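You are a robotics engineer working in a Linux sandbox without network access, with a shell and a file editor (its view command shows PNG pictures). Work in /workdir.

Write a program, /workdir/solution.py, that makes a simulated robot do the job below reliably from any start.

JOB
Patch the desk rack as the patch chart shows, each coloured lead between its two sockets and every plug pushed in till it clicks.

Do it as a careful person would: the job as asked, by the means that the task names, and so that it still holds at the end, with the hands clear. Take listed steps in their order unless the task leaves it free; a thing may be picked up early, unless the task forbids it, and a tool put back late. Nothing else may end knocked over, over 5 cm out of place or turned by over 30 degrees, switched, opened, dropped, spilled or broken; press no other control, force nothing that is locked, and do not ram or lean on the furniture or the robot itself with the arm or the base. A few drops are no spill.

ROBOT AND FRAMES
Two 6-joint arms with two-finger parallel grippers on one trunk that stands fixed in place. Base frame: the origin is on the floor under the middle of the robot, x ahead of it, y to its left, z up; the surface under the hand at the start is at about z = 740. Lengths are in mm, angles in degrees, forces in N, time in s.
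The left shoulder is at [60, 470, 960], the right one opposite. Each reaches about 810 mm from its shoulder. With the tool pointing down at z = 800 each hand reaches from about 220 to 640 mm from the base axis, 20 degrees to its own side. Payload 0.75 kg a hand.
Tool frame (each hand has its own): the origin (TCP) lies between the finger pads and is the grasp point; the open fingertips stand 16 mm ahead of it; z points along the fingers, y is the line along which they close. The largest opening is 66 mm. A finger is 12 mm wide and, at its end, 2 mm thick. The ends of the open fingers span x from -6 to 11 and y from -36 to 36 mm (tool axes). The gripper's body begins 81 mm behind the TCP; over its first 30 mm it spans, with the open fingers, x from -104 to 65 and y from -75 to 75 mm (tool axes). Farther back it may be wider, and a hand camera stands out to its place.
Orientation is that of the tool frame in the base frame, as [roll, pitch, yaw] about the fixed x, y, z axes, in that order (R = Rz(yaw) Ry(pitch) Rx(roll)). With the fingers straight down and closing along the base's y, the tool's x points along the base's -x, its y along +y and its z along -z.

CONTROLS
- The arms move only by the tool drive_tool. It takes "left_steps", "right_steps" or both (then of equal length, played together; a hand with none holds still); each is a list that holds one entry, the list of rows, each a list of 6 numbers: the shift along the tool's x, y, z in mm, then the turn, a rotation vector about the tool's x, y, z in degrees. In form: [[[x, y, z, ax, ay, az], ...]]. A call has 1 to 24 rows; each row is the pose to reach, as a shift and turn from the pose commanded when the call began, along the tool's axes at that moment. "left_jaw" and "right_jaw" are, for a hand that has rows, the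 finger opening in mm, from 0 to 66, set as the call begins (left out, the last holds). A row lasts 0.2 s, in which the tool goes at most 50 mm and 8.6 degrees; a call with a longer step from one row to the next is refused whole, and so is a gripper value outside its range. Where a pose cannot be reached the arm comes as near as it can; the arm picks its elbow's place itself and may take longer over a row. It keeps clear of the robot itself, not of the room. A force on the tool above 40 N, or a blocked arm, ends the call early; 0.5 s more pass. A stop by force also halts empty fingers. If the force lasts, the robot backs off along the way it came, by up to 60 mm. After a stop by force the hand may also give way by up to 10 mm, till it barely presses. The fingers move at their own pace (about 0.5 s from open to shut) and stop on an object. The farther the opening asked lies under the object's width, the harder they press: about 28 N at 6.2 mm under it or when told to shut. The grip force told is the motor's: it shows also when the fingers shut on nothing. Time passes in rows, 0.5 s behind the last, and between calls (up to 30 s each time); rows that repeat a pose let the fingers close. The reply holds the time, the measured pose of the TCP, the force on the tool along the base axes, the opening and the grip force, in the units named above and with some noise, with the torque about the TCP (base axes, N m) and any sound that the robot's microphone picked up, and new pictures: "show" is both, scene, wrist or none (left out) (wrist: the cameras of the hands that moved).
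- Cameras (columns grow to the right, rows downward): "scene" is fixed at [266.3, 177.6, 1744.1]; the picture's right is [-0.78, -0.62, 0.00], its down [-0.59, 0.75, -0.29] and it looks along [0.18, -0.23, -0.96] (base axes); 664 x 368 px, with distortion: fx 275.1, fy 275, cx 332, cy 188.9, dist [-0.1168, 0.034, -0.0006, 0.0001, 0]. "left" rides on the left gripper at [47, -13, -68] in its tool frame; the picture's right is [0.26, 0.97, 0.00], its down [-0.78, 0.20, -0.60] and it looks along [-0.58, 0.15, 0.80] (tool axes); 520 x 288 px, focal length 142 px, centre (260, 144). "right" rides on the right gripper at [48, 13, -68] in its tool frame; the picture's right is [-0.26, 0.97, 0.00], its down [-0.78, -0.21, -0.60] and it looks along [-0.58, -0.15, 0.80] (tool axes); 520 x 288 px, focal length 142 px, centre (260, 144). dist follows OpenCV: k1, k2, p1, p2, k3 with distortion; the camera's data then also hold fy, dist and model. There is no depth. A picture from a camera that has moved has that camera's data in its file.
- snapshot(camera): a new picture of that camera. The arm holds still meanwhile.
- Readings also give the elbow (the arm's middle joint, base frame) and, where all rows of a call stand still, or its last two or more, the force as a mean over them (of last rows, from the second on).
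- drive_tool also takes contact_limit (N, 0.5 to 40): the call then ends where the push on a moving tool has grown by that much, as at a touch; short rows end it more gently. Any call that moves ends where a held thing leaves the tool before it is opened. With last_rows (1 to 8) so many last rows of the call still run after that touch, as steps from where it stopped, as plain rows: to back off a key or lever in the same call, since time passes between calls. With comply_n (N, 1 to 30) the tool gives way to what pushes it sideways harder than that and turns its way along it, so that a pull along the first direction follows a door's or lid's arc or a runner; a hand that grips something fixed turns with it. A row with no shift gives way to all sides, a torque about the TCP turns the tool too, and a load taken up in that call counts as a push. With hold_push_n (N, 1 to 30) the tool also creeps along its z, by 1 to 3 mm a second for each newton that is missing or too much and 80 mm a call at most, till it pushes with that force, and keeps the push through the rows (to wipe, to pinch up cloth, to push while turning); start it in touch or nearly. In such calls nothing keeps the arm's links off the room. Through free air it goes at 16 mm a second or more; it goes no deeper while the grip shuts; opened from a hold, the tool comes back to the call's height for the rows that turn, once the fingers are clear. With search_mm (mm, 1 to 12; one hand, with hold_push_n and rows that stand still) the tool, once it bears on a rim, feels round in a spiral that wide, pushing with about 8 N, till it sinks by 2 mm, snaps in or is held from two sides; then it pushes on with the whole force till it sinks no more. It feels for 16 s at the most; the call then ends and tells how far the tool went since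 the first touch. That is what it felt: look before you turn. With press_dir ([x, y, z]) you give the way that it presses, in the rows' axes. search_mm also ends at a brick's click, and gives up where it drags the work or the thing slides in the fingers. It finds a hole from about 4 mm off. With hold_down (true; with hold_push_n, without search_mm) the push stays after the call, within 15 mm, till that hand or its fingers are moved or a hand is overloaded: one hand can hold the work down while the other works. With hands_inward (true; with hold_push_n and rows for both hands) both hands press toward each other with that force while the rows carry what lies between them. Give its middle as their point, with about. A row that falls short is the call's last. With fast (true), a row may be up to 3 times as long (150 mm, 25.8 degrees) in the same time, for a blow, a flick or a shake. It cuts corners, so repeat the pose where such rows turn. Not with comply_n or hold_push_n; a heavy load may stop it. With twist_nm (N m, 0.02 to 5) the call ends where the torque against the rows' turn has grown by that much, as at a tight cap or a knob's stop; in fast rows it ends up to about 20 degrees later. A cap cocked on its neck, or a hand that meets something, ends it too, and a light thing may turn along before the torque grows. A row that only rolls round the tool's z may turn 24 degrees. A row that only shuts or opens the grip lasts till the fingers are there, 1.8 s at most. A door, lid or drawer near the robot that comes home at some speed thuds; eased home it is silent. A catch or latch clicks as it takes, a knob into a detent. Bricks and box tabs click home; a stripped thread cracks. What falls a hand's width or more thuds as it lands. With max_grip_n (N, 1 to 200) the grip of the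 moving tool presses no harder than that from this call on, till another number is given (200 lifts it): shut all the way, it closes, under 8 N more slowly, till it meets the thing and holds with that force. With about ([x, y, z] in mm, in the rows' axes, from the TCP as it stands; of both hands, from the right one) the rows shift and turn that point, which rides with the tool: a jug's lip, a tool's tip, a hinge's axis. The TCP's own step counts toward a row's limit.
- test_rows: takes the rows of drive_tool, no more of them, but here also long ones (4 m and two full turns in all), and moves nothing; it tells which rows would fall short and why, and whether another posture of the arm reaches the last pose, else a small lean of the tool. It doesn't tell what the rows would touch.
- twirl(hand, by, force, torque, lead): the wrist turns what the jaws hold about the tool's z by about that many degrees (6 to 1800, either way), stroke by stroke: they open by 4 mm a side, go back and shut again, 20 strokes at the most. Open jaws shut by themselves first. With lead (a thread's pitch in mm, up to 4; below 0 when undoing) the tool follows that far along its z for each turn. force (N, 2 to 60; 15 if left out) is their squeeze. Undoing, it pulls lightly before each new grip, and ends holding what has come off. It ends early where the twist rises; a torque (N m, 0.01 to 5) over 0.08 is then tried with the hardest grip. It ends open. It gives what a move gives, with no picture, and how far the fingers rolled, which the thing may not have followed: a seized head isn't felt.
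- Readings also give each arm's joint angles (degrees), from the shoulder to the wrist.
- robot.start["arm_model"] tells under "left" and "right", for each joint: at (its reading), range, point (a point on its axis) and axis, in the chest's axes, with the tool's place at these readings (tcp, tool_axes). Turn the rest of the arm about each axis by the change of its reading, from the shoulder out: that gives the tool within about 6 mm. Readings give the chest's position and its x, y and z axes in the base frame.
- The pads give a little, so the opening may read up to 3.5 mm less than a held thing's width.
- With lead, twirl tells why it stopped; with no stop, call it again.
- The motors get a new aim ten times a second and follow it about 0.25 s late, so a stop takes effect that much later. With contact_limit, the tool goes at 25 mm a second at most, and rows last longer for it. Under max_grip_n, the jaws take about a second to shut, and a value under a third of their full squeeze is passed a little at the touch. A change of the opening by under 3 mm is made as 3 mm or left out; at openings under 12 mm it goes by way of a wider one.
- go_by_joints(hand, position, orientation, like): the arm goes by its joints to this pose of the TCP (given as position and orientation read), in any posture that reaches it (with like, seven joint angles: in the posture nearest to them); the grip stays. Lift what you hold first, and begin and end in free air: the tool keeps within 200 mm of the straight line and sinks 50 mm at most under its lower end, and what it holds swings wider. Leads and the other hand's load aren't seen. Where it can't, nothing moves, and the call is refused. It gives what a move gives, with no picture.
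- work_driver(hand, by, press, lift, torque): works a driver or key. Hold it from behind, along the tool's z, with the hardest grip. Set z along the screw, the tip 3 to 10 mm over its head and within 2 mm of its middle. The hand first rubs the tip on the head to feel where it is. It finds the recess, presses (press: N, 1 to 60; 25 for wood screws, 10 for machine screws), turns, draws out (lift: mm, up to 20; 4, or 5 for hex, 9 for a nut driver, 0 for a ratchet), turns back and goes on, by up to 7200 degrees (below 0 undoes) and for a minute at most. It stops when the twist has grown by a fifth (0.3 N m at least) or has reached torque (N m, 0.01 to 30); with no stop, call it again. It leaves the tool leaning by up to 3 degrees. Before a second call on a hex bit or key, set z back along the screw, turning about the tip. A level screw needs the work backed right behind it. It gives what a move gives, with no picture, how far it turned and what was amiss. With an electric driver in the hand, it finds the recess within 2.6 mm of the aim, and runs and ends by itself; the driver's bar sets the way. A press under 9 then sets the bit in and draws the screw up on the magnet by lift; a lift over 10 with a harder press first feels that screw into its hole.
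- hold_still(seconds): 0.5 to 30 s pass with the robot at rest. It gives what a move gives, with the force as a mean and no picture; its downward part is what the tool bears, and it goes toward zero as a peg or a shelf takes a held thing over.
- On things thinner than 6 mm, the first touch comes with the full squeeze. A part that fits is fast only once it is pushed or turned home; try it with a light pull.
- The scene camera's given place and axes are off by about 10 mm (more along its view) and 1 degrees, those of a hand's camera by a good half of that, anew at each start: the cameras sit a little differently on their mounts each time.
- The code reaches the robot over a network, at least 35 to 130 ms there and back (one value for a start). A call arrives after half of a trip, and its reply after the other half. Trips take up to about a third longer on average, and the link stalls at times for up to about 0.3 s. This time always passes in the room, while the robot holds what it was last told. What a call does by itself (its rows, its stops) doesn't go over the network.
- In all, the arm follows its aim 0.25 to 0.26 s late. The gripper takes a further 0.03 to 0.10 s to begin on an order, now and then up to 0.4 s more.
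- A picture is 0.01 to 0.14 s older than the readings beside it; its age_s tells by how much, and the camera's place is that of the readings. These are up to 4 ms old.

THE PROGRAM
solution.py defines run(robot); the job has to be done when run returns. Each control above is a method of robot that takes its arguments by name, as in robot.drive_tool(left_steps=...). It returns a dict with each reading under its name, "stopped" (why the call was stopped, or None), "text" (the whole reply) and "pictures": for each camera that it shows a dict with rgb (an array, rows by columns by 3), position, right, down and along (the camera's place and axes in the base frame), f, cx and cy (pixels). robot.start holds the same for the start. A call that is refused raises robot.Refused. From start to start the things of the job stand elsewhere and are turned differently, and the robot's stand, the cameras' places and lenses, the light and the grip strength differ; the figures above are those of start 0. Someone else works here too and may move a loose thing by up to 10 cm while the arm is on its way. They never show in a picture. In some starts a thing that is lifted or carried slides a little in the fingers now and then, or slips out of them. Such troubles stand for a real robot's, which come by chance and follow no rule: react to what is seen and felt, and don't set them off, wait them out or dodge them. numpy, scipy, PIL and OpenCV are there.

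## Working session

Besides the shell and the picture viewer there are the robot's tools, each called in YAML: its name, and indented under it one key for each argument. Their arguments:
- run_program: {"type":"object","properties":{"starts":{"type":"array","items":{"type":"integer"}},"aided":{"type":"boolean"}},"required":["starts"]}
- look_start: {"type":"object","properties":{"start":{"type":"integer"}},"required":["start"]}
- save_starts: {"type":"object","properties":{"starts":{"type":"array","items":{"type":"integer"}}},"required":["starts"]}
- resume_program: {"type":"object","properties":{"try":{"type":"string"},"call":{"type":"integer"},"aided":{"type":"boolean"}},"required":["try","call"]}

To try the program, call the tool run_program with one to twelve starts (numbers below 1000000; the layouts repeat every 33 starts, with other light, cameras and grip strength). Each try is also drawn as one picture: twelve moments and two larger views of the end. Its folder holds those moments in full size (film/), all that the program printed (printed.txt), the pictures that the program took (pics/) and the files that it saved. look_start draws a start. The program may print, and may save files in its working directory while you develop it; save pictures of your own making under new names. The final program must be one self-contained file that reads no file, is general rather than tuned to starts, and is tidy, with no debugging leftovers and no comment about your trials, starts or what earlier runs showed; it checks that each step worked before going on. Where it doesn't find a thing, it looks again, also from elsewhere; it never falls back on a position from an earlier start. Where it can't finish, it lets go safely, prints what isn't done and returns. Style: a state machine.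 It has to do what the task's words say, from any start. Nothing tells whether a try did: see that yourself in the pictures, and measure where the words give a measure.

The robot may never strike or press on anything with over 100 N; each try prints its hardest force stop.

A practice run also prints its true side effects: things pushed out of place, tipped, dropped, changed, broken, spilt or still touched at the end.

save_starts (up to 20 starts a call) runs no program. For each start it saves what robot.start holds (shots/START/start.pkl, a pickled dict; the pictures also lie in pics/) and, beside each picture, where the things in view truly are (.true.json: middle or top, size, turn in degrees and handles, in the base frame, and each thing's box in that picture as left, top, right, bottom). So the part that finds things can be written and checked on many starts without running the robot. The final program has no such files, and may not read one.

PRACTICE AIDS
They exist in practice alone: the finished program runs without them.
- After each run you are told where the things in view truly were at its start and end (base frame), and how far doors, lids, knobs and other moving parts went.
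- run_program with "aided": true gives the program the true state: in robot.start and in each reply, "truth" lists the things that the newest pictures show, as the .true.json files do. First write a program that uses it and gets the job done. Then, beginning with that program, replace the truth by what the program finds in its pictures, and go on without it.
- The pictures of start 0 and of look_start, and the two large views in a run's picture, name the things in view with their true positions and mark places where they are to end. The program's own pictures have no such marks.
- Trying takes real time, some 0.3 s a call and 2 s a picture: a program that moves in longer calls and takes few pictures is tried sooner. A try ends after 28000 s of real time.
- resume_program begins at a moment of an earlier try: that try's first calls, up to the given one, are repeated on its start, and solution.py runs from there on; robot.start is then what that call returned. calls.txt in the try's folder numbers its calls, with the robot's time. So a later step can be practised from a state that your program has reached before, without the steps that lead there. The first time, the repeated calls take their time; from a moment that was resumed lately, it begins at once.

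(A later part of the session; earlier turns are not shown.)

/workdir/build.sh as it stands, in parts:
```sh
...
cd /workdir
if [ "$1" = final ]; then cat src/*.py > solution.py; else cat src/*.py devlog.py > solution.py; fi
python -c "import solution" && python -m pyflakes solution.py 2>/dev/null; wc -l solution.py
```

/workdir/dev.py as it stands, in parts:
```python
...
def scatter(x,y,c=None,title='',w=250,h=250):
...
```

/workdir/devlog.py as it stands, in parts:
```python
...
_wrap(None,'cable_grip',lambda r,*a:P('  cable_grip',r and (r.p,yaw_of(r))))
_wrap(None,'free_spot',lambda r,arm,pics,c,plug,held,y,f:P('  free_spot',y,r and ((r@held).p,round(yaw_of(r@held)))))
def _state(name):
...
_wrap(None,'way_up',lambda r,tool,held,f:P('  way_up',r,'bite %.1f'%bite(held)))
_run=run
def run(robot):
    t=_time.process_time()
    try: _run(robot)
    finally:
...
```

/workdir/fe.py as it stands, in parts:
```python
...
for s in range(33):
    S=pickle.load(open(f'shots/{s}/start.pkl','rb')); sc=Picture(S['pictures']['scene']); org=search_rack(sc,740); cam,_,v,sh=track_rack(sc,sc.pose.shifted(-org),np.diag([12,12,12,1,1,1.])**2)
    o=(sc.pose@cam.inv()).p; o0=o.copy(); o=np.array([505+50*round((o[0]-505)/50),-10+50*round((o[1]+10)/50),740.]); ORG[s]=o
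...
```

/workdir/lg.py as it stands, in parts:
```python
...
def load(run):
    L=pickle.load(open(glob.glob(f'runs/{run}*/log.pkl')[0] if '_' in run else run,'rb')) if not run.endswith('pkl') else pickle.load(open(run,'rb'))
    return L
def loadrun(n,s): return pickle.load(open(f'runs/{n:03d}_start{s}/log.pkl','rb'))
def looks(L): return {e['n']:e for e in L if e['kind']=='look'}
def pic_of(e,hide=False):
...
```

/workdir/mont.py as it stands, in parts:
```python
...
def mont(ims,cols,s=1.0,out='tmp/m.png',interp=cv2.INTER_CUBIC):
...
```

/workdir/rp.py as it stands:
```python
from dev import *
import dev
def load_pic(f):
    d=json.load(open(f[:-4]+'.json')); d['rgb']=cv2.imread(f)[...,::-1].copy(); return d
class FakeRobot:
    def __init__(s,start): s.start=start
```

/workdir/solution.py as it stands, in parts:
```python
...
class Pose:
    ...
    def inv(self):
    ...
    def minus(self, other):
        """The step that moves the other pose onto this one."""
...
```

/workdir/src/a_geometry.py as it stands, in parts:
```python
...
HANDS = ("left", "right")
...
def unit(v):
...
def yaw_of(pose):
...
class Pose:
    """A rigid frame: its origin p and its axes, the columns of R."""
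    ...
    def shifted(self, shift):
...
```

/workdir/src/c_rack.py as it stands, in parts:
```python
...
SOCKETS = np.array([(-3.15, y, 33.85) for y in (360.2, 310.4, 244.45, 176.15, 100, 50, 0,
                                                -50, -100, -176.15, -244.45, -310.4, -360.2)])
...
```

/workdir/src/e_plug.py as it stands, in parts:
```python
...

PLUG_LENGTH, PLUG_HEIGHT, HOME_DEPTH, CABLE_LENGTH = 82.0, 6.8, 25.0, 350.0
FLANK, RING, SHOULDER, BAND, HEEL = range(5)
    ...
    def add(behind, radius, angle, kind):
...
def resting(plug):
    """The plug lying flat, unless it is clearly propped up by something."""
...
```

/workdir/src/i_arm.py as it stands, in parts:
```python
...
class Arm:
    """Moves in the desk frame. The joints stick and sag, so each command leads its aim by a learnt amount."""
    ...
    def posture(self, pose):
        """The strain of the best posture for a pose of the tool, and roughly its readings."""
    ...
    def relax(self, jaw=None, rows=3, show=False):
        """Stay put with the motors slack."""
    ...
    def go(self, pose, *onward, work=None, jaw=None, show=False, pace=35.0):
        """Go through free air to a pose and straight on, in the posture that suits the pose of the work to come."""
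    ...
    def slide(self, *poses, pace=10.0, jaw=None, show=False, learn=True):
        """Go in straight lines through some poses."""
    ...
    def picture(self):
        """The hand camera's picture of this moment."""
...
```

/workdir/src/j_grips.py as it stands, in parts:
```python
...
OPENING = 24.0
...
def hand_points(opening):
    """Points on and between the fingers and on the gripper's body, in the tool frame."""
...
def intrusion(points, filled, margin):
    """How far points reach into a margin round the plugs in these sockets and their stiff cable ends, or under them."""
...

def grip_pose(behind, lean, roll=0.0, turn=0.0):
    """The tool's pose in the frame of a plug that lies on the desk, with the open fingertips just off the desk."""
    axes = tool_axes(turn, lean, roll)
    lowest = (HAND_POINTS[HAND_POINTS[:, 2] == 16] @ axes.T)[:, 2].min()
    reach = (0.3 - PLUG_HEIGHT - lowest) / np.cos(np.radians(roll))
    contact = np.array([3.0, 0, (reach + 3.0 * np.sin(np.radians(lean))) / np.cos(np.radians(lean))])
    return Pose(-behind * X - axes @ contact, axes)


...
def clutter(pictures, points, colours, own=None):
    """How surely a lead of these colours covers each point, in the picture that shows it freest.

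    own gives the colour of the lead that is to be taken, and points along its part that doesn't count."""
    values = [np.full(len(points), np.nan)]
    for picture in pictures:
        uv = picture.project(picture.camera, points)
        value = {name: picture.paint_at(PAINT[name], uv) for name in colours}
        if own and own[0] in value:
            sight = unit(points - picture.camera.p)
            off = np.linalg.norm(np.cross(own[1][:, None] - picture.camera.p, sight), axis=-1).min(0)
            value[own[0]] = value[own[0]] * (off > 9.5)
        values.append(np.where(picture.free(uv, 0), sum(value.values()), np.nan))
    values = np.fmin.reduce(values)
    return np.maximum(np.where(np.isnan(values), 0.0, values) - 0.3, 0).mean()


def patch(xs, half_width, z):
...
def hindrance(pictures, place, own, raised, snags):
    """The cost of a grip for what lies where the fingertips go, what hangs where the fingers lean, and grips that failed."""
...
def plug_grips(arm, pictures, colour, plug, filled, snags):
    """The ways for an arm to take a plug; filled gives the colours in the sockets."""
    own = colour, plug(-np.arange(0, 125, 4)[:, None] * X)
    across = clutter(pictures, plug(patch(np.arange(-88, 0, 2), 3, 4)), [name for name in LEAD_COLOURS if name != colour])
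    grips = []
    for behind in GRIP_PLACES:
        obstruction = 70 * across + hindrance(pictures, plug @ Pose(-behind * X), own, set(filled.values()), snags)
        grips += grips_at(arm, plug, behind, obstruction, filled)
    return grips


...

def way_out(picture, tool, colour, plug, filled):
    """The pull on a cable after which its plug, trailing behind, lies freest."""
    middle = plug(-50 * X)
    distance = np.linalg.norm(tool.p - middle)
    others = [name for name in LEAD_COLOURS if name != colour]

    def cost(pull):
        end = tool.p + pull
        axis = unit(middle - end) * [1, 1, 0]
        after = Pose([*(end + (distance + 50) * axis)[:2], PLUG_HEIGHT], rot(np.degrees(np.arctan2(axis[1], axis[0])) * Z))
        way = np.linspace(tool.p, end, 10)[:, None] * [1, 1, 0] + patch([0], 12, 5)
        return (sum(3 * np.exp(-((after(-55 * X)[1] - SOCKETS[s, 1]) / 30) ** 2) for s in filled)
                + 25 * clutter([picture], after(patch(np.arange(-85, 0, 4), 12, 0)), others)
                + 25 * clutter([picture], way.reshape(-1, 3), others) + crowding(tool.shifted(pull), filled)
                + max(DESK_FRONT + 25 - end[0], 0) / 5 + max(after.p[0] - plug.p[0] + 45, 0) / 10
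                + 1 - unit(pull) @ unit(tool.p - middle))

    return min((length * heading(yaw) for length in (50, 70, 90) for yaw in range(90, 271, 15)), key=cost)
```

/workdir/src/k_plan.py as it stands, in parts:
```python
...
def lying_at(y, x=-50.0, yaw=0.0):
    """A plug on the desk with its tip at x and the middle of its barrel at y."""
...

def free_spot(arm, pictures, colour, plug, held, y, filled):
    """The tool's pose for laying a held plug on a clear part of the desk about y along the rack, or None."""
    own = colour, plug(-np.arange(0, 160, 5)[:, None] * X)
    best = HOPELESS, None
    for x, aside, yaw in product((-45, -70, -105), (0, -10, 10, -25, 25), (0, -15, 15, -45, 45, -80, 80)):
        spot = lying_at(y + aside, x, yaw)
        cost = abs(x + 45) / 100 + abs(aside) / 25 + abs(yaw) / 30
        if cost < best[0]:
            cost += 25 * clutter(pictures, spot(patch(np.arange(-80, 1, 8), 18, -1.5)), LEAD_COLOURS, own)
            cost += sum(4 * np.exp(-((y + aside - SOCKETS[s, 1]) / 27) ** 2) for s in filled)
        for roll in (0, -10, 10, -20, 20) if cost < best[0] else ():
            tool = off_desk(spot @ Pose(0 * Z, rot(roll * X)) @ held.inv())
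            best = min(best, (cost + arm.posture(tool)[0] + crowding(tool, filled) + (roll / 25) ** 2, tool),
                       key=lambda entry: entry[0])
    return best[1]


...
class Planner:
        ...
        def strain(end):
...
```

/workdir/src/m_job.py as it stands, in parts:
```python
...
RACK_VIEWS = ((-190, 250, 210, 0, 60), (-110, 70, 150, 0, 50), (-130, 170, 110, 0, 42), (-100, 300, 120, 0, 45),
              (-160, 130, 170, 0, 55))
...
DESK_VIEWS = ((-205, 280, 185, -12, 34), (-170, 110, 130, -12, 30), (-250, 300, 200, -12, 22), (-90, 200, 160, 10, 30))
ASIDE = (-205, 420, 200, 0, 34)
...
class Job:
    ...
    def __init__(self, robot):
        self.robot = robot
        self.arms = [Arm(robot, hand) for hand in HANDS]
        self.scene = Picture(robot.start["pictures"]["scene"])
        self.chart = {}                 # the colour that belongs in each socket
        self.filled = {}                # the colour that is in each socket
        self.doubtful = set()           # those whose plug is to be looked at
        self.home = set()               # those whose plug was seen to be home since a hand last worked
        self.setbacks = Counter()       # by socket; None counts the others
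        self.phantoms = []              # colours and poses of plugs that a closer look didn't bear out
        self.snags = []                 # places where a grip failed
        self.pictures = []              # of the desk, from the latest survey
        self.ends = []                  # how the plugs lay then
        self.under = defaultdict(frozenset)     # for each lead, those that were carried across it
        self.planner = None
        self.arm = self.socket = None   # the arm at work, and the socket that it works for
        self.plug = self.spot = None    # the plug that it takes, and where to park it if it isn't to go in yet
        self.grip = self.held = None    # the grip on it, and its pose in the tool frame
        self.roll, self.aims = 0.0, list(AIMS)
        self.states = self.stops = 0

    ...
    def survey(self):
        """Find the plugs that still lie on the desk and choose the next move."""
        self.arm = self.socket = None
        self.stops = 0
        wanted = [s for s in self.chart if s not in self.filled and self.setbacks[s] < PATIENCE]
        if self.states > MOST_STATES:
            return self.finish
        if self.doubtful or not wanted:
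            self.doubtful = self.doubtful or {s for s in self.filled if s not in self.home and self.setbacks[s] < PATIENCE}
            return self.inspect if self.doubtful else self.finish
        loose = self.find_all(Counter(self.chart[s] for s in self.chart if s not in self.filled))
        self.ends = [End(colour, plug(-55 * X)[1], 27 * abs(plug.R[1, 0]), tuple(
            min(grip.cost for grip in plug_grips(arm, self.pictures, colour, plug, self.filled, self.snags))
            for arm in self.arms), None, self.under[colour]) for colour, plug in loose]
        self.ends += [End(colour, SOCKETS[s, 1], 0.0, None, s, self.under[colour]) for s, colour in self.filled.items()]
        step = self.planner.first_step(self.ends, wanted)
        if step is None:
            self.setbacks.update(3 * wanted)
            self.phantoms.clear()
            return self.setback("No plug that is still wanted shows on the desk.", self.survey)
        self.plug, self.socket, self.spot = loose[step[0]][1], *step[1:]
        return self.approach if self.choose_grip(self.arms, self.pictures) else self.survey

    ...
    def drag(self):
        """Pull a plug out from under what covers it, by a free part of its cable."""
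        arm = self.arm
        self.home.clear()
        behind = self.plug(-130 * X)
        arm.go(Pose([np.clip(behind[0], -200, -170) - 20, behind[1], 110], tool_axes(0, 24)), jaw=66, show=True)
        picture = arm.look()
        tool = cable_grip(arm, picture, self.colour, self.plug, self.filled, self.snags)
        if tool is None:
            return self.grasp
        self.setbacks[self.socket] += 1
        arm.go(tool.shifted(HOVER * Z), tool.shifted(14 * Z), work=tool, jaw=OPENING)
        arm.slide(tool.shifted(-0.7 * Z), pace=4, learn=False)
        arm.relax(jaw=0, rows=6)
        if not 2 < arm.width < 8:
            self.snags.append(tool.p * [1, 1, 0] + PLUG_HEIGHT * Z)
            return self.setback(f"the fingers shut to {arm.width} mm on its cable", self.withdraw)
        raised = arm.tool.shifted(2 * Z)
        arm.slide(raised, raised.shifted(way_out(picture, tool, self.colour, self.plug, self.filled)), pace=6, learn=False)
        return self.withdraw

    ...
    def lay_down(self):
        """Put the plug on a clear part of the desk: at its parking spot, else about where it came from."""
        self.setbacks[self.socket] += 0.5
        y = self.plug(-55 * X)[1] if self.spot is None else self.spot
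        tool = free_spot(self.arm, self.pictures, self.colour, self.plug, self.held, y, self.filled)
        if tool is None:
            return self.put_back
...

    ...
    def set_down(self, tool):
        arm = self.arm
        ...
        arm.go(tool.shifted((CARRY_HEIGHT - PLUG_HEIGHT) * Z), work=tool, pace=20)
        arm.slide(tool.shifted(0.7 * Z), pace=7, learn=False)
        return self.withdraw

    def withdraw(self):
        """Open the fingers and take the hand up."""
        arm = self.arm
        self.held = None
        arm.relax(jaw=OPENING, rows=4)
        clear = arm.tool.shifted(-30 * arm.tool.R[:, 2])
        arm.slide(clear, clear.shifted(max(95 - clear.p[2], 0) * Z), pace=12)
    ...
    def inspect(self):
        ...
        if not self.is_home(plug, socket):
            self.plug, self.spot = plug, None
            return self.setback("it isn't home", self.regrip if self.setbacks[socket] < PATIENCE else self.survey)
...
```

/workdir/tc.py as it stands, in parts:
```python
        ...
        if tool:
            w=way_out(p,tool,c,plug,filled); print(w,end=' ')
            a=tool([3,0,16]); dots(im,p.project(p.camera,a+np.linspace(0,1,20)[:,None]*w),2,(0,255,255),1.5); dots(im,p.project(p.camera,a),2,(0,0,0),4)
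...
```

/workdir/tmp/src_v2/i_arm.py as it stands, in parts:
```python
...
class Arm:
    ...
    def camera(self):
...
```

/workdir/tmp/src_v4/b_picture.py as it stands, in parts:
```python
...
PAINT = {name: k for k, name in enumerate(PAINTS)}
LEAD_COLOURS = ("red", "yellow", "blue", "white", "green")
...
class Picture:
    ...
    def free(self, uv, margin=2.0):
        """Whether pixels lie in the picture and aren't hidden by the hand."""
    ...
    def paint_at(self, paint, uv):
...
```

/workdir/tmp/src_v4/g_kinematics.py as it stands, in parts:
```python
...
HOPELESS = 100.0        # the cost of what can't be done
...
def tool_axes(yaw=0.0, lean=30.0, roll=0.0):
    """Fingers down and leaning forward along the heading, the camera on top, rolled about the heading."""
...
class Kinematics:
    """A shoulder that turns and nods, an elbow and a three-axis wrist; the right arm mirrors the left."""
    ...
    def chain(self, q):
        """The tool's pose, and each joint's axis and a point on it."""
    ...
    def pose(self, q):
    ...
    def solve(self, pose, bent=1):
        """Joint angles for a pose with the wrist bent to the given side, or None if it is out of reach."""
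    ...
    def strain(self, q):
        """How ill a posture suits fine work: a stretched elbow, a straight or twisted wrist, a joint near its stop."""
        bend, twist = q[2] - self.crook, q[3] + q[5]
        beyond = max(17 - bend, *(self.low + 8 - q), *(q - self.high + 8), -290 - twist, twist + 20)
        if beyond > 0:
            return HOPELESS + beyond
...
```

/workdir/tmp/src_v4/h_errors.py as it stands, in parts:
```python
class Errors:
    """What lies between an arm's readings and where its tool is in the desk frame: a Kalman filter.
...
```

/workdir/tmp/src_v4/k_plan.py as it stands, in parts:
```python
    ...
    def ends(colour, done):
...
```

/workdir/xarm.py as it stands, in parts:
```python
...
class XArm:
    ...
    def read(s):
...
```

```bash
cd /workdir && grep -h -B3 -A2 "out of reach" runs/012_start0/dev.txt | cut -c1-260 | head -14; cat > tc3.py <<'EOF'
from lg import *
st=pickle.load(open('shots/0/start.pkl','rb'))
L=loadrun(12,0); k=0
for e in L:
    if e['kind']=='take' and 'out of reach' in e['rep']['text'] and k<4:
        k+=1; print(e['state'],e['h'],e['q'],Pose(*e['tool']).p,[l for l in e['rep']['text'].split('\n') if 'reach' in l])
for h in HANDS:
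    arm=Arm(FakeRobot(st),h); print(arm.kinematics.low,arm.kinematics.high)
    for ox in (505,555):
      arm.errors=Errors(arm.kinematics,[ox,0,740],15)
      for lean in (10,24,34):
        if h=='left': print(ox,lean,[round(arm.posture(Pose([-210,y,110],tool_axes(0,lean)))[0],1) for y in (-50,50,150,250,350,450)])
EOF
python tc3.py | sed 's/np.float64//g'
```

```text
581.8 DRAG right blue->5 cost 5.62 obs 5.54 behind 42 spot None at [ -83.53 -168.55] yaw -1
  cable_grip (array([-195.32, -164.75,   14.76]), np.float64(-10.517032692584074))
  way_out [-63.64 -63.64   0.  ]
  INTERRUPTED out of reach
  FAIL drag ended early: out of reach
594.6 RECOVER 
594.6 WITHDRAW 
  INTERRUPTED out of reach
  FAIL withdraw ended early: out of reach
596.8 RECOVER 
596.8 WITHDRAW 
  INTERRUPTED out of reach
  FAIL withdraw ended early: out of reach
599.0 RECOVER 
drag right [ 53.15  24.42 132.56 -72.34  27.49 -48.67] [-221.37 -189.31   18.71] ["right hand out of reach, approached as far as the arm can: row 8 (row 8: the arm would meet the robot's body; short by 5.0 mm and 0.0 degrees)"]
withdraw right [ 53.23  23.17 132.71 -71.28  26.88 -49.58] [-222.01 -185.44   24.42] ["right hand out of reach, approached as far as the arm can: row 1 (row 1: the arm would meet the robot's body; short by 12.0 mm and 1.0 degrees)"]
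withdraw right [ 53.49  21.69 133.   -71.15  26.79 -49.82] [-221.74 -181.83   32.24] ["right hand out of reach, approached as far as the arm can: row 1 (row 1: the arm would meet the robot's body; short by 12.0 mm and 1.0 degrees)"]
withdraw right [ 53.69  20.56 133.14 -70.83  26.83 -49.77] [-221.34 -179.22   38.45] ["right hand out of reach, approached as far as the arm can: row 1 (row 1: the arm would meet the robot's body; short by 15.0 mm and 1.0 degrees)"]
[-175. -104.    2. -175. -105. -175.] [175.  70. 178. 175. 126. 175.]
505 10 [(0.0), (0.0), (0.0), (0.0), (0.0), (105.9)]
505 24 [(0.0), (0.0), (0.0), (0.0), (0.0), (0.2)]
505 34 [(0.0), (0.0), (0.0), (0.0), (0.1), (1.6)]
555 10 [(0.3), (0.0), (0.0), (0.0), (0.0), (107.4)]
555 24 [(0.0), (0.0), (0.0), (0.0), (0.0), (0.2)]
555 34 [(0.0), (0.0), (0.0), (0.0), (0.1), (2.0)]
[-175. -104.    2. -175. -105. -175.] [175.  70. 178. 175. 126. 175.]
```

```bash
cd /workdir && cat > tc3.py <<'EOF'
from lg import *
bad=[];ok=[]
for d in glob.glob('runs/01[12]_*'):
    s=int(d.split('start')[1]); st=pickle.load(open(f'shots/{s}/start.pkl','rb')); K={h:Kinematics(st,h) for h in HANDS}
    for e in pickle.load(open(d+'/log.pkl','rb')):
        if e['kind']=='take':
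            k=K[e['h']]; pose,ax,pts=k.chain(e['q']); m=k.mirror
            row=np.r_[m@pts[-1],m@pose.p,e['q'],m@pts[2]]
            t=e['rep']['text']
            if 'out of reach' in t: bad.append((row,t[t.index('out of reach'):].split('(')[1][:60]))
            else: ok.append(row)
ok=np.array(ok); seen=[]
np.set_printoptions(precision=0)
for r,t in bad:
    if 'body' in t and all(np.abs(r[:3]-o).max()>22 for o in seen): seen.append(r[:3]); print('wrist',r[:3],'tcp',r[3:6],'q',r[6:12],'elbow',r[12:])
print(set(t.split(':')[1][:45] for r,t in bad))
for y0 in range(-150,600,75):
    m=(ok[:,1]>y0)&(ok[:,1]<y0+75)
    if m.any(): r=ok[m][ok[m,0].argmin()]; print('ok',r[:3],r[6:12])
print('max q3',ok[:,8].max())
EOF
python tc3.py
```

```text
wrist [231. 201. 929.] tcp [332. 173. 759.] q [ 58.  27. 127. -87.  21. -56.] elbow [ 162.  310. 1200.]
wrist [243. 298. 929.] tcp [309. 223. 756.] q [  43.   22.  142.  -12.  -13. -159.] elbow [ 181.  356. 1217.]
wrist [239. 276. 930.] tcp [338. 298. 758.] q [ 47.  22. 139. -86.  26. -37.] elbow [ 175.  346. 1215.]
wrist [231. 267. 955.] tcp [333. 279. 783.] q [ 50.  17. 139. -79.  26. -42.] elbow [ 153.  359. 1229.]
wrist [231. 292. 973.] tcp [301. 221. 799.] q [  46.   11.  143.    3.   -4. -166.] elbow [ 141.  386. 1243.]
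wrist [221. 232. 975.] tcp [307. 217. 796.] q [ 56.  15. 135. -59.  21. -99.] elbow [ 136.  358. 1234.]
wrist [237. 245. 942.] tcp [333. 226. 768.] q [ 52.  22. 135. -88.  19. -70.] elbow [ 163.  340. 1217.]
wrist [237. 109. 927.] tcp [336. 138. 756.] q [ 64.  36. 108. -49.  42. -62.] elbow [ 158.  269. 1168.]
wrist [234.  85. 931.] tcp [334. 113. 761.] q [ 66.  38. 102. -47.  45. -64.] elbow [ 155.  260. 1161.]
wrist [232. 191. 967.] tcp [329. 156. 796.] q [ 58.  21. 126. -68.  20. -81.] elbow [ 146.  331. 1218.]
wrist [202. 183. 980.] tcp [303. 163. 810.] q [ 64.  18. 127. -61.  28. -74.] elbow [ 126.  336. 1227.]
wrist [233.  17. 927.] tcp [328.  65. 758.] q [ 69.  46.  85. -38.  59. -60.] elbow [ 152.  229. 1124.]
wrist [236. 158. 927.] tcp [309. 233. 757.] q [ 61.  31. 118. -42.  49. -39.] elbow [ 161.  290. 1186.]
wrist [222. -41. 972.] tcp [325. -38. 801.] q [ 72.  50.  67. -35.  59. -89.] elbow [ 141.  215. 1108.]
wrist [236. 104. 964.] tcp [336. 101. 792.] q [ 64.  31. 107. -48.  37. -71.] elbow [ 149.  285. 1187.]
wrist [244. 402. 935.] tcp [313. 327. 763.] q [  20.   17.  153.  -38.  -22. -153.] elbow [ 194.  420. 1230.]
wrist [225.  65. 964.] tcp [289. 139. 790.] q [ 68.  35.  99. -29.  64. -43.] elbow [ 143.  265. 1172.]
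wrist [166. 206. 980.] tcp [265. 216. 807.] q [ 68.  14. 135. -55.  36. -59.] elbow [ 108.  350. 1237.]
{' joint 6 at its end ', " the arm would meet the robot's body; short b", " the arm can't take that pose from this postu"}
ok [206. -37. 990.] [ 74.  47.  70. -35.  60. -89.]
ok [214.  53. 999.] [ 70.  32.  96. -27.  70. -46.]
ok [ 205.  114. 1039.] [ 68.  18. 110. -32.  46. -90.]
ok [ 149.  206. 1005.] [ 71.   8. 136. -49.  40. -63.]
ok [ 130.  266. 1054.] [ 71. -11. 145. -80.  56. -53.]
ok [ 185.  308. 1089.] [  52.  -19.  144.  -41.   33. -108.]
ok [ 181.  429. 1102.] [  19.  -39.  155.  -17.   32. -148.]
ok [306. 489. 981.] [  -4.    9.  143.  -79.  -30. -140.]
ok [ 301.  527. 1002.] [ -13.    5.  142. -131.  -43. -125.]
max q3 157.32430642938837
```

```bash
cd /workdir && cat src/*.py > solution.py && cat >> solution.py <<'EOF'

def run(robot):
    import pickle
    arm=Arm(robot,'left'); out=[]
    o=arm.kinematics.pose(arm.command).inv()
    for yaw,lean,y,z in product((-70,-35,0,35,70),(10,30),(-30,80,200,300,400,480),(757,785,815)):
        poses=[Pose([x,y,z],tool_axes(yaw,lean)) for x in np.arange(420,189,-10.)]
        rows=[(o@p).minus(Pose(0*Z)).tolist() for p in poses]
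        try: r=robot.test_rows(left_steps=[rows])['text']
        except Exception as e: r='EXC '+str(e)
        out.append((yaw,lean,y,z,r))
    pickle.dump(out,open('tr.pkl','wb'))
    r=robot.go_by_joints(hand='left',position=[400,250,900],orientation=[180,-30,0],like=[40,20,0,120,-50,25,-90])
    print(r['text'][:700])
EOF
```

```text
(no output)
```

run_program:
  starts: [0]
  aided: true

```text
start 0: the program ran to its end; ended at 16 s after 181 calls; force stops 0; side effects: none; picture: runs/013_start0/film.png
truly, at the start (base frame, mm): red patch lead middle [356.0, 104.0, 744.0]; red patch plug middle [482.0, 100.0, 747.0], turned -104.0 degrees; red patch plug middle [469.0, 49.0, 747.0], turned -104.0 degrees; yellow patch lead middle [345.0, 232.0, 744.0]; yellow patch plug middle [469.0, 208.0, 747.0], turned -113.0 degrees; yellow patch plug middle [449.0, 160.0, 747.0], turned -113.0 degrees; blue patch lead middle [362.0, -219.0, 744.0]; blue patch plug middle [488.0, -202.0, 747.0], turned -94.0 degrees; blue patch plug middle [484.0, -254.0, 747.0], turned -94.0 degrees; white patch lead middle [343.0, -17.0, 744.0]; white patch plug middle [463.0, -57.0, 747.0], turned -120.0 degrees; white patch plug middle [437.0, -102.0, 747.0], turned -120.0 degrees; green patch lead middle [356.0, -354.0, 744.0]; green patch plug middle [481.0, -331.0, 747.0], turned -91.0 degrees; green patch plug middle [479.0, -383.0, 747.0], turned -91.0 degrees
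truly, at the end (base frame, mm): red patch lead middle [356.0, 104.0, 744.0]; red patch plug middle [482.0, 100.0, 747.0], turned -104.0 degrees; red patch plug middle [469.0, 49.0, 747.0], turned -104.0 degrees; yellow patch lead middle [345.0, 232.0, 744.0]; yellow patch plug middle [469.0, 208.0, 747.0], turned -113.0 degrees; yellow patch plug middle [449.0, 160.0, 747.0], turned -113.0 degrees; blue patch lead middle [362.0, -219.0, 744.0]; blue patch plug middle [488.0, -202.0, 747.0], turned -94.0 degrees; blue patch plug middle [484.0, -254.0, 747.0], turned -94.0 degrees; white patch lead middle [343.0, -17.0, 744.0]; white patch plug middle [463.0, -57.0, 747.0], turned -120.0 degrees; white patch plug middle [437.0, -102.0, 747.0], turned -120.0 degrees; green patch lead middle [356.0, -354.0, 744.0]; green patch plug middle [481.0, -331.0, 747.0], turned -91.0 degrees; green patch plug middle [479.0, -383.0, 747.0], turned -91.0 degrees
time: 16.4
left_position: [397.7, 250.8, 887.3]
left_orientation: [-178.7, -28.6, -0.4]
left_ft_force: [4.3, -5.3, -1.7]
left_moment: [0.06, 0.08, 0.12]
left_gripper_width: 66.0
left_grasp_force: 0.1
left_joint angles: [42.7, 6.9, 0.0, 121.8, -35.7, 35.5, -110.8]
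left_elbow: [129.9, 405.0, 1250.9]
right_position: [369.7, -195.3, 1028.7]
right_orientation: [-179.6, -0.5, -179.9]
right_ft_force: [-0.4, -0.4, -0.2]
right_moment: [0.06, -0.07, -0.01]
right_gripper_width: 66.0
right_grasp_force: 0.1
right_joint angles: [41.5, 11.2, 0.0, 81.5, 0.1, 88.0, 41.4]
right_elbow: [147.0, -393.0, 1243.1]
chest position: [-0.0, -0.2, 959.9]
chest axes: [[1.0, 0.0, 0.0], [0.0, 1.0, 0.0], [0.0, 0.0, 1.0]]
```

```bash
cd /workdir && cat > tc3.py <<'EOF'
from lg import *
import re
O=pickle.load(open('runs/013_start0/tr.pkl','rb'))
print(O[40][4][:500])
st=pickle.load(open('shots/0/start.pkl','rb')); k=Kinematics(st,'left')
T={}
for yaw,lean,y,z,r in O:
    m=re.search(r"row (\d+)[^;]*robot's body",r)
    if m:
        x=420-10*(int(m[1])-1); p=Pose([x,y,z],tool_axes(yaw,lean)); w=p.p-k.palm*p.R[:,2]
        T[(yaw,lean,z),y]='%d/%d'%(w[0],w[1])
    else: T[(yaw,lean,z),y]='-' if 'short' not in r else '?'
for key in sorted({a for a,b in T}):
    if key[2]!=785: print(key,' '.join('%9s'%T[key,y] for y in (-30,80,200,300,400,480)))
EOF
python tc3.py
```

```text
left hand would fall short: row 1, 2, 3, 4, 5, 6, 7, 8, 9, 10, 11, 12, 13, 14, 15, 16, 17, 18, 19, 20, 21, 22, 23, 24 (row 1: joint 6 at its end (1 is at the shoulder); short by 24.0 mm and 18.0 degrees; no clear posture reaches the last pose from here)
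(-70, 10, 757)         ?   238/112   238/232   238/332   238/432   238/512
(-70, 10, 815)         ?   208/112   208/232   208/332   208/432   228/512
(-70, 30, 757)    225/63   225/173   225/293   225/393   225/493   225/573
(-70, 30, 815)         ?   195/173   195/293   195/393   215/493   215/573
(-35, 10, 757)         ?         ?         ?   251/319   251/419   251/499
(-35, 10, 815)         ?         ?         ?         ?   231/419   221/499
(-35, 30, 757)         ?         ?   228/257   228/357   228/457   228/537
(-35, 30, 815)         ?         ?         ?         ?   218/457   198/537
(0, 10, 757)         ?         ?         ?         ?         ?   265/480
(0, 10, 815)         ?         ?         ?         ?         ?   245/480
(0, 30, 757)   230/-30    230/80   230/200   230/300   230/400         ?
(0, 30, 815)   100/-30    100/80   100/200   100/300   210/400         ?
(35, 10, 757)         ?    211/60   231/180   241/280   241/380   251/460
(35, 10, 815)         ?    181/60   181/180   181/280   191/380   231/460
(35, 30, 757)         ?    228/22   228/142   228/242   228/342   228/422
(35, 30, 815)         ?    148/22   148/142   148/242   168/342   208/422
(70, 10, 757)         ?    238/47   238/167   238/267   238/367   238/447
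(70, 10, 815)         ?    208/47   208/167   208/267   208/367   228/447
(70, 30, 757)         ?   225/-13   225/106   225/206   225/306   225/386
(70, 30, 815)         ?   195/-13   195/106   195/206   195/306   215/386
```

```bash
cd /workdir && cat > tc4.py <<'EOF'
from lg import *
chart={1: "red", 2: "red", 3: "yellow", 4: "yellow", 5: "blue", 9: "blue", 6: "white", 10: "white",7: "green", 11: "green"}
A=[];B=[];seen=set()
for d in sorted(glob.glob('runs/01[012]_*')):
    L=pickle.load(open(d+'/log.pkl','rb')); K=looks(L); first={}
    for e in L:
        if e['kind']!='loose': continue
        seated=K[e['views'][0]]['seated']
        for c in COLS:
            P=[Pose(*p) for cc,p in e['loose'] if cc==c]; S=[s for s in seated if chart[s]==c]
            if len(P)==1 and len(S)==1:
                m=P[0](-55*X); key=(d,c,S[0],round(m[1]/15))
                if key not in seen: seen.add(key); A.append((m[1]-SOCKETS[S[0],1],yaw_of(P[0]),m[0],{'red':'r','green':'g'}.get(c,'b')))
            if len(P)==2:
                P.sort(key=lambda p:-p(-55*X)[1]); dd=np.linalg.norm(P[0](-55*X)-P[1](-55*X)); key=(d,c,round(dd/15))
                if key not in seen: seen.add(key); B.append((dd,yaw_of(P[0])-yaw_of(P[1])))
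A=[a for a in A if abs(a[1])<100]; B=[b for b in B if abs(b[1])<120]
mont([scatter([a[0] for a in A],[a[1] for a in A],[a[3] for a in A],'far vs yaw',450,350),scatter([a[0] for a in A],[a[2] for a in A],[a[3] for a in A],'far vs x',450,350),scatter(*zip(*B),None,'both loose: distance vs splay',450,350)],3)
EOF
python tc4.py
```

```text
(no output)
```

View /workdir/tmp/m.png

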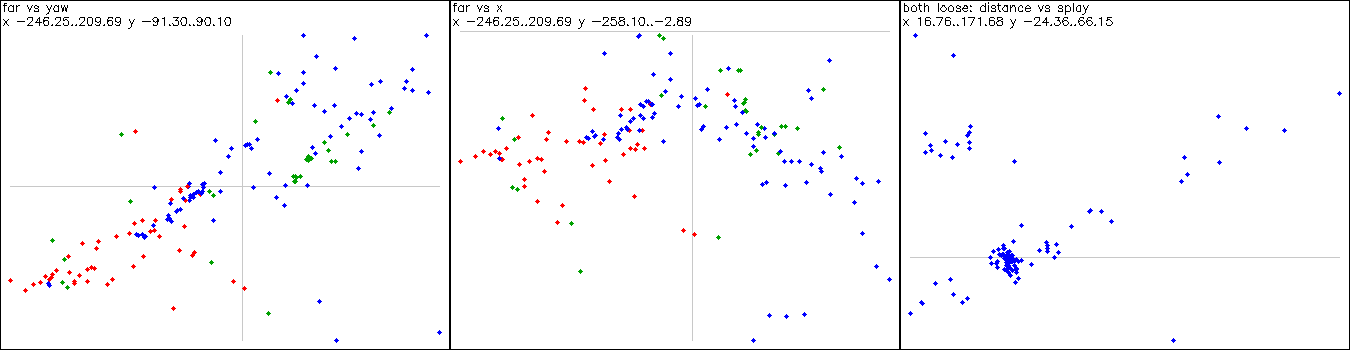

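```bash
cd /workdir && cat > sb.py <<'EOF'
def sub(f,a,b,n=1):
    s=open(f).read(); assert s.count(a)>=1,(f,a); open(f,'w').write(s.replace(a,b) if n==0 else s.replace(a,b,n))
def between(f,a,b,new):
    s=open(f).read(); i=s.index(a); j=s.index(b,i) if b else len(s); open(f,'w').write(s[:i]+new+s[j:])
EOF
python - <<'EOF'
from sb import *
f='src/g_kinematics.py'
sub(f,'''a straight or twisted wrist, a joint near its stop."""
        bend, twist = q[2] - self.crook, q[3] + q[5]
        beyond = max(17 - bend, *(self.low + 8 - q), *(q - self.high + 8), -290 - twist, twist + 20)
''','''a straight or twisted wrist, a joint near its stop,
        a hand against the trunk."""
        bend, twist = q[2] - self.crook, q[3] + q[5]
        turn, upper, fore = np.radians([q[0], q[1] + self.crook, q[1] + q[2]])
        ahead = (self.upper * np.sin(upper) + self.fore * np.sin(fore)) * np.cos(turn)
        above = self.upper * np.cos(upper) + self.fore * np.cos(fore)
        beyond = max(17 - bend, *(self.low + 8 - q), *(q - self.high + 8), -290 - twist, twist + 20,
                     min(188 - ahead, 195 - ahead - 0.6 * above, 90 - above))
''')
f='src/j_grips.py'
sub(f,'''    across = clutter(pictures, plug(patch(np.arange(-88, 0, 2), 3, 4)), [name for name in LEAD_COLOURS if name != colour])
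''','''    across = clutter(pictures, plug(patch(np.r_[-78:-65:2, -49:-28:2], 3, 6)), [name for name in LEAD_COLOURS if name != colour])
''')
sub(f,'obstruction = 70 * across','obstruction = 30 * across')
sub(f,'''        value = {name: picture.paint_at(PAINT[name], uv) for name in colours}
        if own and own[0] in value:
            sight = unit(points - picture.camera.p)
            off = np.linalg.norm(np.cross(own[1][:, None] - picture.camera.p, sight), axis=-1).min(0)
            value[own[0]] = value[own[0]] * (off > 9.5)
        values.append(np.where(picture.free(uv, 0), sum(value.values()), np.nan))
''','''        counts = True
        if own:
            sight = unit(points - picture.camera.p)
            counts = np.linalg.norm(np.cross(own[1][:, None] - picture.camera.p, sight), axis=-1).min(0) > 9.5
        value = sum(picture.paint_at(PAINT[name], uv) * (counts if own and name in (own[0], "white") else 1)
                    for name in colours)
        values.append(np.where(picture.free(uv, 0), value, np.nan))
''')
sub(f,'''def grip_pose(''','''def widest_opening(tool, filled):
    """How far the fingers can open at a pose without meeting plugs in their sockets."""
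    return next((opening for opening in (50, 42, 34) if not intrusion(tool(hand_points(opening)), filled, 2.0)), OPENING)


def grip_pose(''')
f='src/k_plan.py'
between(f,'def free_spot(','    best = HOPELESS','''def springing(end, y, ends):
    """The heading to which its cable turns a plug that is laid down at y: a lead is a springy hairpin."""
    for mate in ends:
        if mate.colour == end.colour and mate is not end:
            opening = y - mate.y - np.copysign(HAIRPIN, end.y - mate.y)
            return np.clip(opening * (0.2 if mate.socket is None else 0.42), -58, 58)
    return 0.0


def free_spot(arm, pictures, colour, plug, held, y, yaw, filled):
    """The tool's pose for laying a held plug on a clear part of the desk, about at y and with that heading, or None."""
    own = colour, plug(-np.arange(0, 160, 5)[:, None] * X)
''')
sub(f,'for x, aside, yaw in product(','for x, aside, turn in product(')
sub(f,'spot = lying_at(y + aside, x, yaw)','spot = lying_at(y + aside, x - abs(yaw) / 2, yaw + turn)')
sub(f,'abs(yaw) / 30','abs(turn) / 30')
sub('src/e_plug.py','PLUG_LENGTH, PLUG_HEIGHT, HOME_DEPTH, CABLE_LENGTH = 82.0, 6.8, 25.0, 350.0','PLUG_HEIGHT, HOME_DEPTH, CABLE_LENGTH = 6.8, 25.0, 350.0\nHAIRPIN = 50.0      # between the plugs of a slack lead')
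f='src/m_job.py'
sub(f,'''        tool = free_spot(self.arm, self.pictures, self.colour, self.plug, self.held, y, self.filled)
''','''        yaw = springing(self.end, y, self.ends) if self.end else 0.0
        tool = free_spot(self.arm, self.pictures, self.colour, self.plug, self.held, y, yaw, self.filled)
''')
sub(f,'self.plug, self.socket, self.spot = loose[step[0]][1], *step[1:]','k, self.socket, self.spot = step\n        self.plug, self.end = loose[k][1], self.ends[k]')
sub(f,'self.plug, self.spot = plug, None','self.plug, self.end, self.spot = plug, None, None')
sub(f,'self.plug = self.spot = None ','self.plug = self.end = self.spot = None ')
sub(f,'''        arm.slide(tool.shifted(0.7 * Z), pace=7, learn=False)
        return self.withdraw
''','''        arm.slide(tool.shifted(0.7 * Z), pace=7, learn=False)
        self.held = None
        arm.relax(jaw=widest_opening(arm.tool, self.filled), rows=4)
        return self.withdraw
''')
sub(f,'''        arm.relax(jaw=OPENING, rows=4)
        clear =''','''        if arm.width < OPENING - 3:
            arm.relax(jaw=OPENING, rows=4)
        clear =''')
sub(f,'''        arm.go(Pose([np.clip(behind[0], -200, -170) - 20, behind[1], 110], tool_axes(0, 24)), jaw=66, show=True)
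''','''        views = [Pose([x, behind[1], z], tool_axes(0, 24)) for x, z in ((-200, 110), (-190, 135), (-160, 135))]
        arm.go(min(views, key=lambda view: arm.posture(view)[0] >= HOPELESS), jaw=66, show=True)
''')
f='src/j_grips.py'
sub(f,'''        return (sum(3 * np.exp''','''        return (arm.posture(tool.shifted(pull))[0] / 3 + sum(3 * np.exp''')
sub(f,'def way_out(picture,','def way_out(arm, picture,')
sub('src/m_job.py','way_out(picture,','way_out(arm, picture,')
f='devlog.py'
sub(f,'lambda r,arm,pics,c,plug,held,y,f:','lambda r,arm,pics,c,plug,held,y,yaw,f:')
sub(f,"_run=run\n","_run=run\ndef print(*a):\n    if a[0].startswith(('All','Not')): __import__('builtins').print(a[0][:150])\n")
EOF
sed -i 's/way_out(p,tool/way_out(arm,p,tool/' tc.py
cat > tc2.py <<'EOF'
from lg import *
st=pickle.load(open('shots/0/start.pkl','rb'))
for run,s in ((12,0),(12,19),(12,17)):
  L=loadrun(run,s); K=looks(L); last=None; k=0; print(s,end=': ')
  for f in L:
    if f['kind']=='plug' and f['state']=='approach' and f['n']!=last and k<24:
        last=f['n']; k+=1; p=pic_of(K[last]); plug=resting(Pose(*f['plug'])); c=f['colour']
        across=30*clutter([p], plug(patch(np.r_[-78:-65:2, -49:-28:2], 3, 6)), [name for name in LEAD_COLOURS if name != c])
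        own=c,plug(-np.arange(0,125,4)[:,None]*X)
        print('%d%s:%.1f+%.1f'%(last,c[0],across,hindrance([p],plug@Pose(-42*X),own,set(),[])),end=' ')
  print()
k=Kinematics(st,'left'); q=k.solve(Pose([345,200,757],tool_axes(0,30))); print(k.strain(q),k.strain(k.solve(Pose([352,200,757],tool_axes(0,30)))),k.chain(q)[2][-1])
arm=Arm(FakeRobot(st),'left')
for o in ([505,-110,740],[505,90,740],[555,0,740]):
    arm.errors=Errors(arm.kinematics,o,15)
    print([round(float(arm.posture(Pose([x,y-o[1],z],tool_axes(yaw,lean)))[0])) for x,y,z,yaw,lean in RACK_VIEWS+DESK_VIEWS+(ASIDE,)])
P=[tuple(np.round(pickle.load(open(f'shots/{s}/start.pkl','rb'))['right_position']).tolist()) for s in range(33)]; print(len(set(P)))
EOF
python tc2.py
```

```text
0: 17w:0.0+0.0 23y:0.0+0.0 29r:0.0+0.0 39g:0.0+0.0 49r:0.0+0.0 55r:0.0+0.0 61w:0.0+0.0 71r:0.0+0.0 77r:0.0+0.0 83r:0.0+0.0 89b:0.0+0.0 93b:0.0+0.0 97b:0.0+0.8 101b:0.0+1.1 105w:0.0+0.0 111w:0.0+0.0 117g:0.0+0.0 127b:3.5+6.8 131b:3.5+6.7 135b:3.5+6.7 139b:3.5+6.8 143b:3.5+6.7 147w:0.0+0.0 157y:3.0+0.0 
19: 17w:0.0+0.0 27b:0.0+0.0 31y:0.0+0.0 41b:0.0+0.0 45b:0.0+0.0 49b:0.0+0.0 53b:0.0+0.0 57w:0.0+0.0 63g:0.0+0.0 73g:0.0+0.0 83y:0.0+0.0 87y:0.0+2.2 91r:0.0+0.0 101w:0.0+2.4 106w:0.0+0.3 116b:2.3+2.3 122r:0.0+0.0 126r:0.0+0.0 138b:1.9+6.0 141b:5.9+8.6 147y:0.0+0.3 151y:0.0+0.0 
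17: 17y:0.0+0.0 23g:0.0+0.0 33y:0.0+0.0 39r:0.0+0.0 49r:0.0+0.0 55r:0.0+0.0 61r:0.0+0.0 67r:0.0+0.0 73r:0.0+0.0 79r:0.0+0.0 85r:0.0+0.0 91r:0.0+0.0 97r:0.0+0.0 103r:0.0+0.0 109r:0.0+0.0 115r:0.0+0.0 121r:0.0+0.0 127r:0.0+0.0 133r:0.0+0.0 139r:0.0+0.0 145r:0.0+0.0 151r:0.0+0.0 157r:0.0+0.0 163w:0.0+0.0 
102.9118736687488 0.08945415273668392 [245.09 200.   930.05]
[0, 0, 0, 0, 125, 0, 0, 0, 0, 0]
[0, 0, 0, 0, 125, 0, 0, 0, 0, 0]
[0, 0, 0, 0, 0, 0, 0, 0, 0, 0]
33
```

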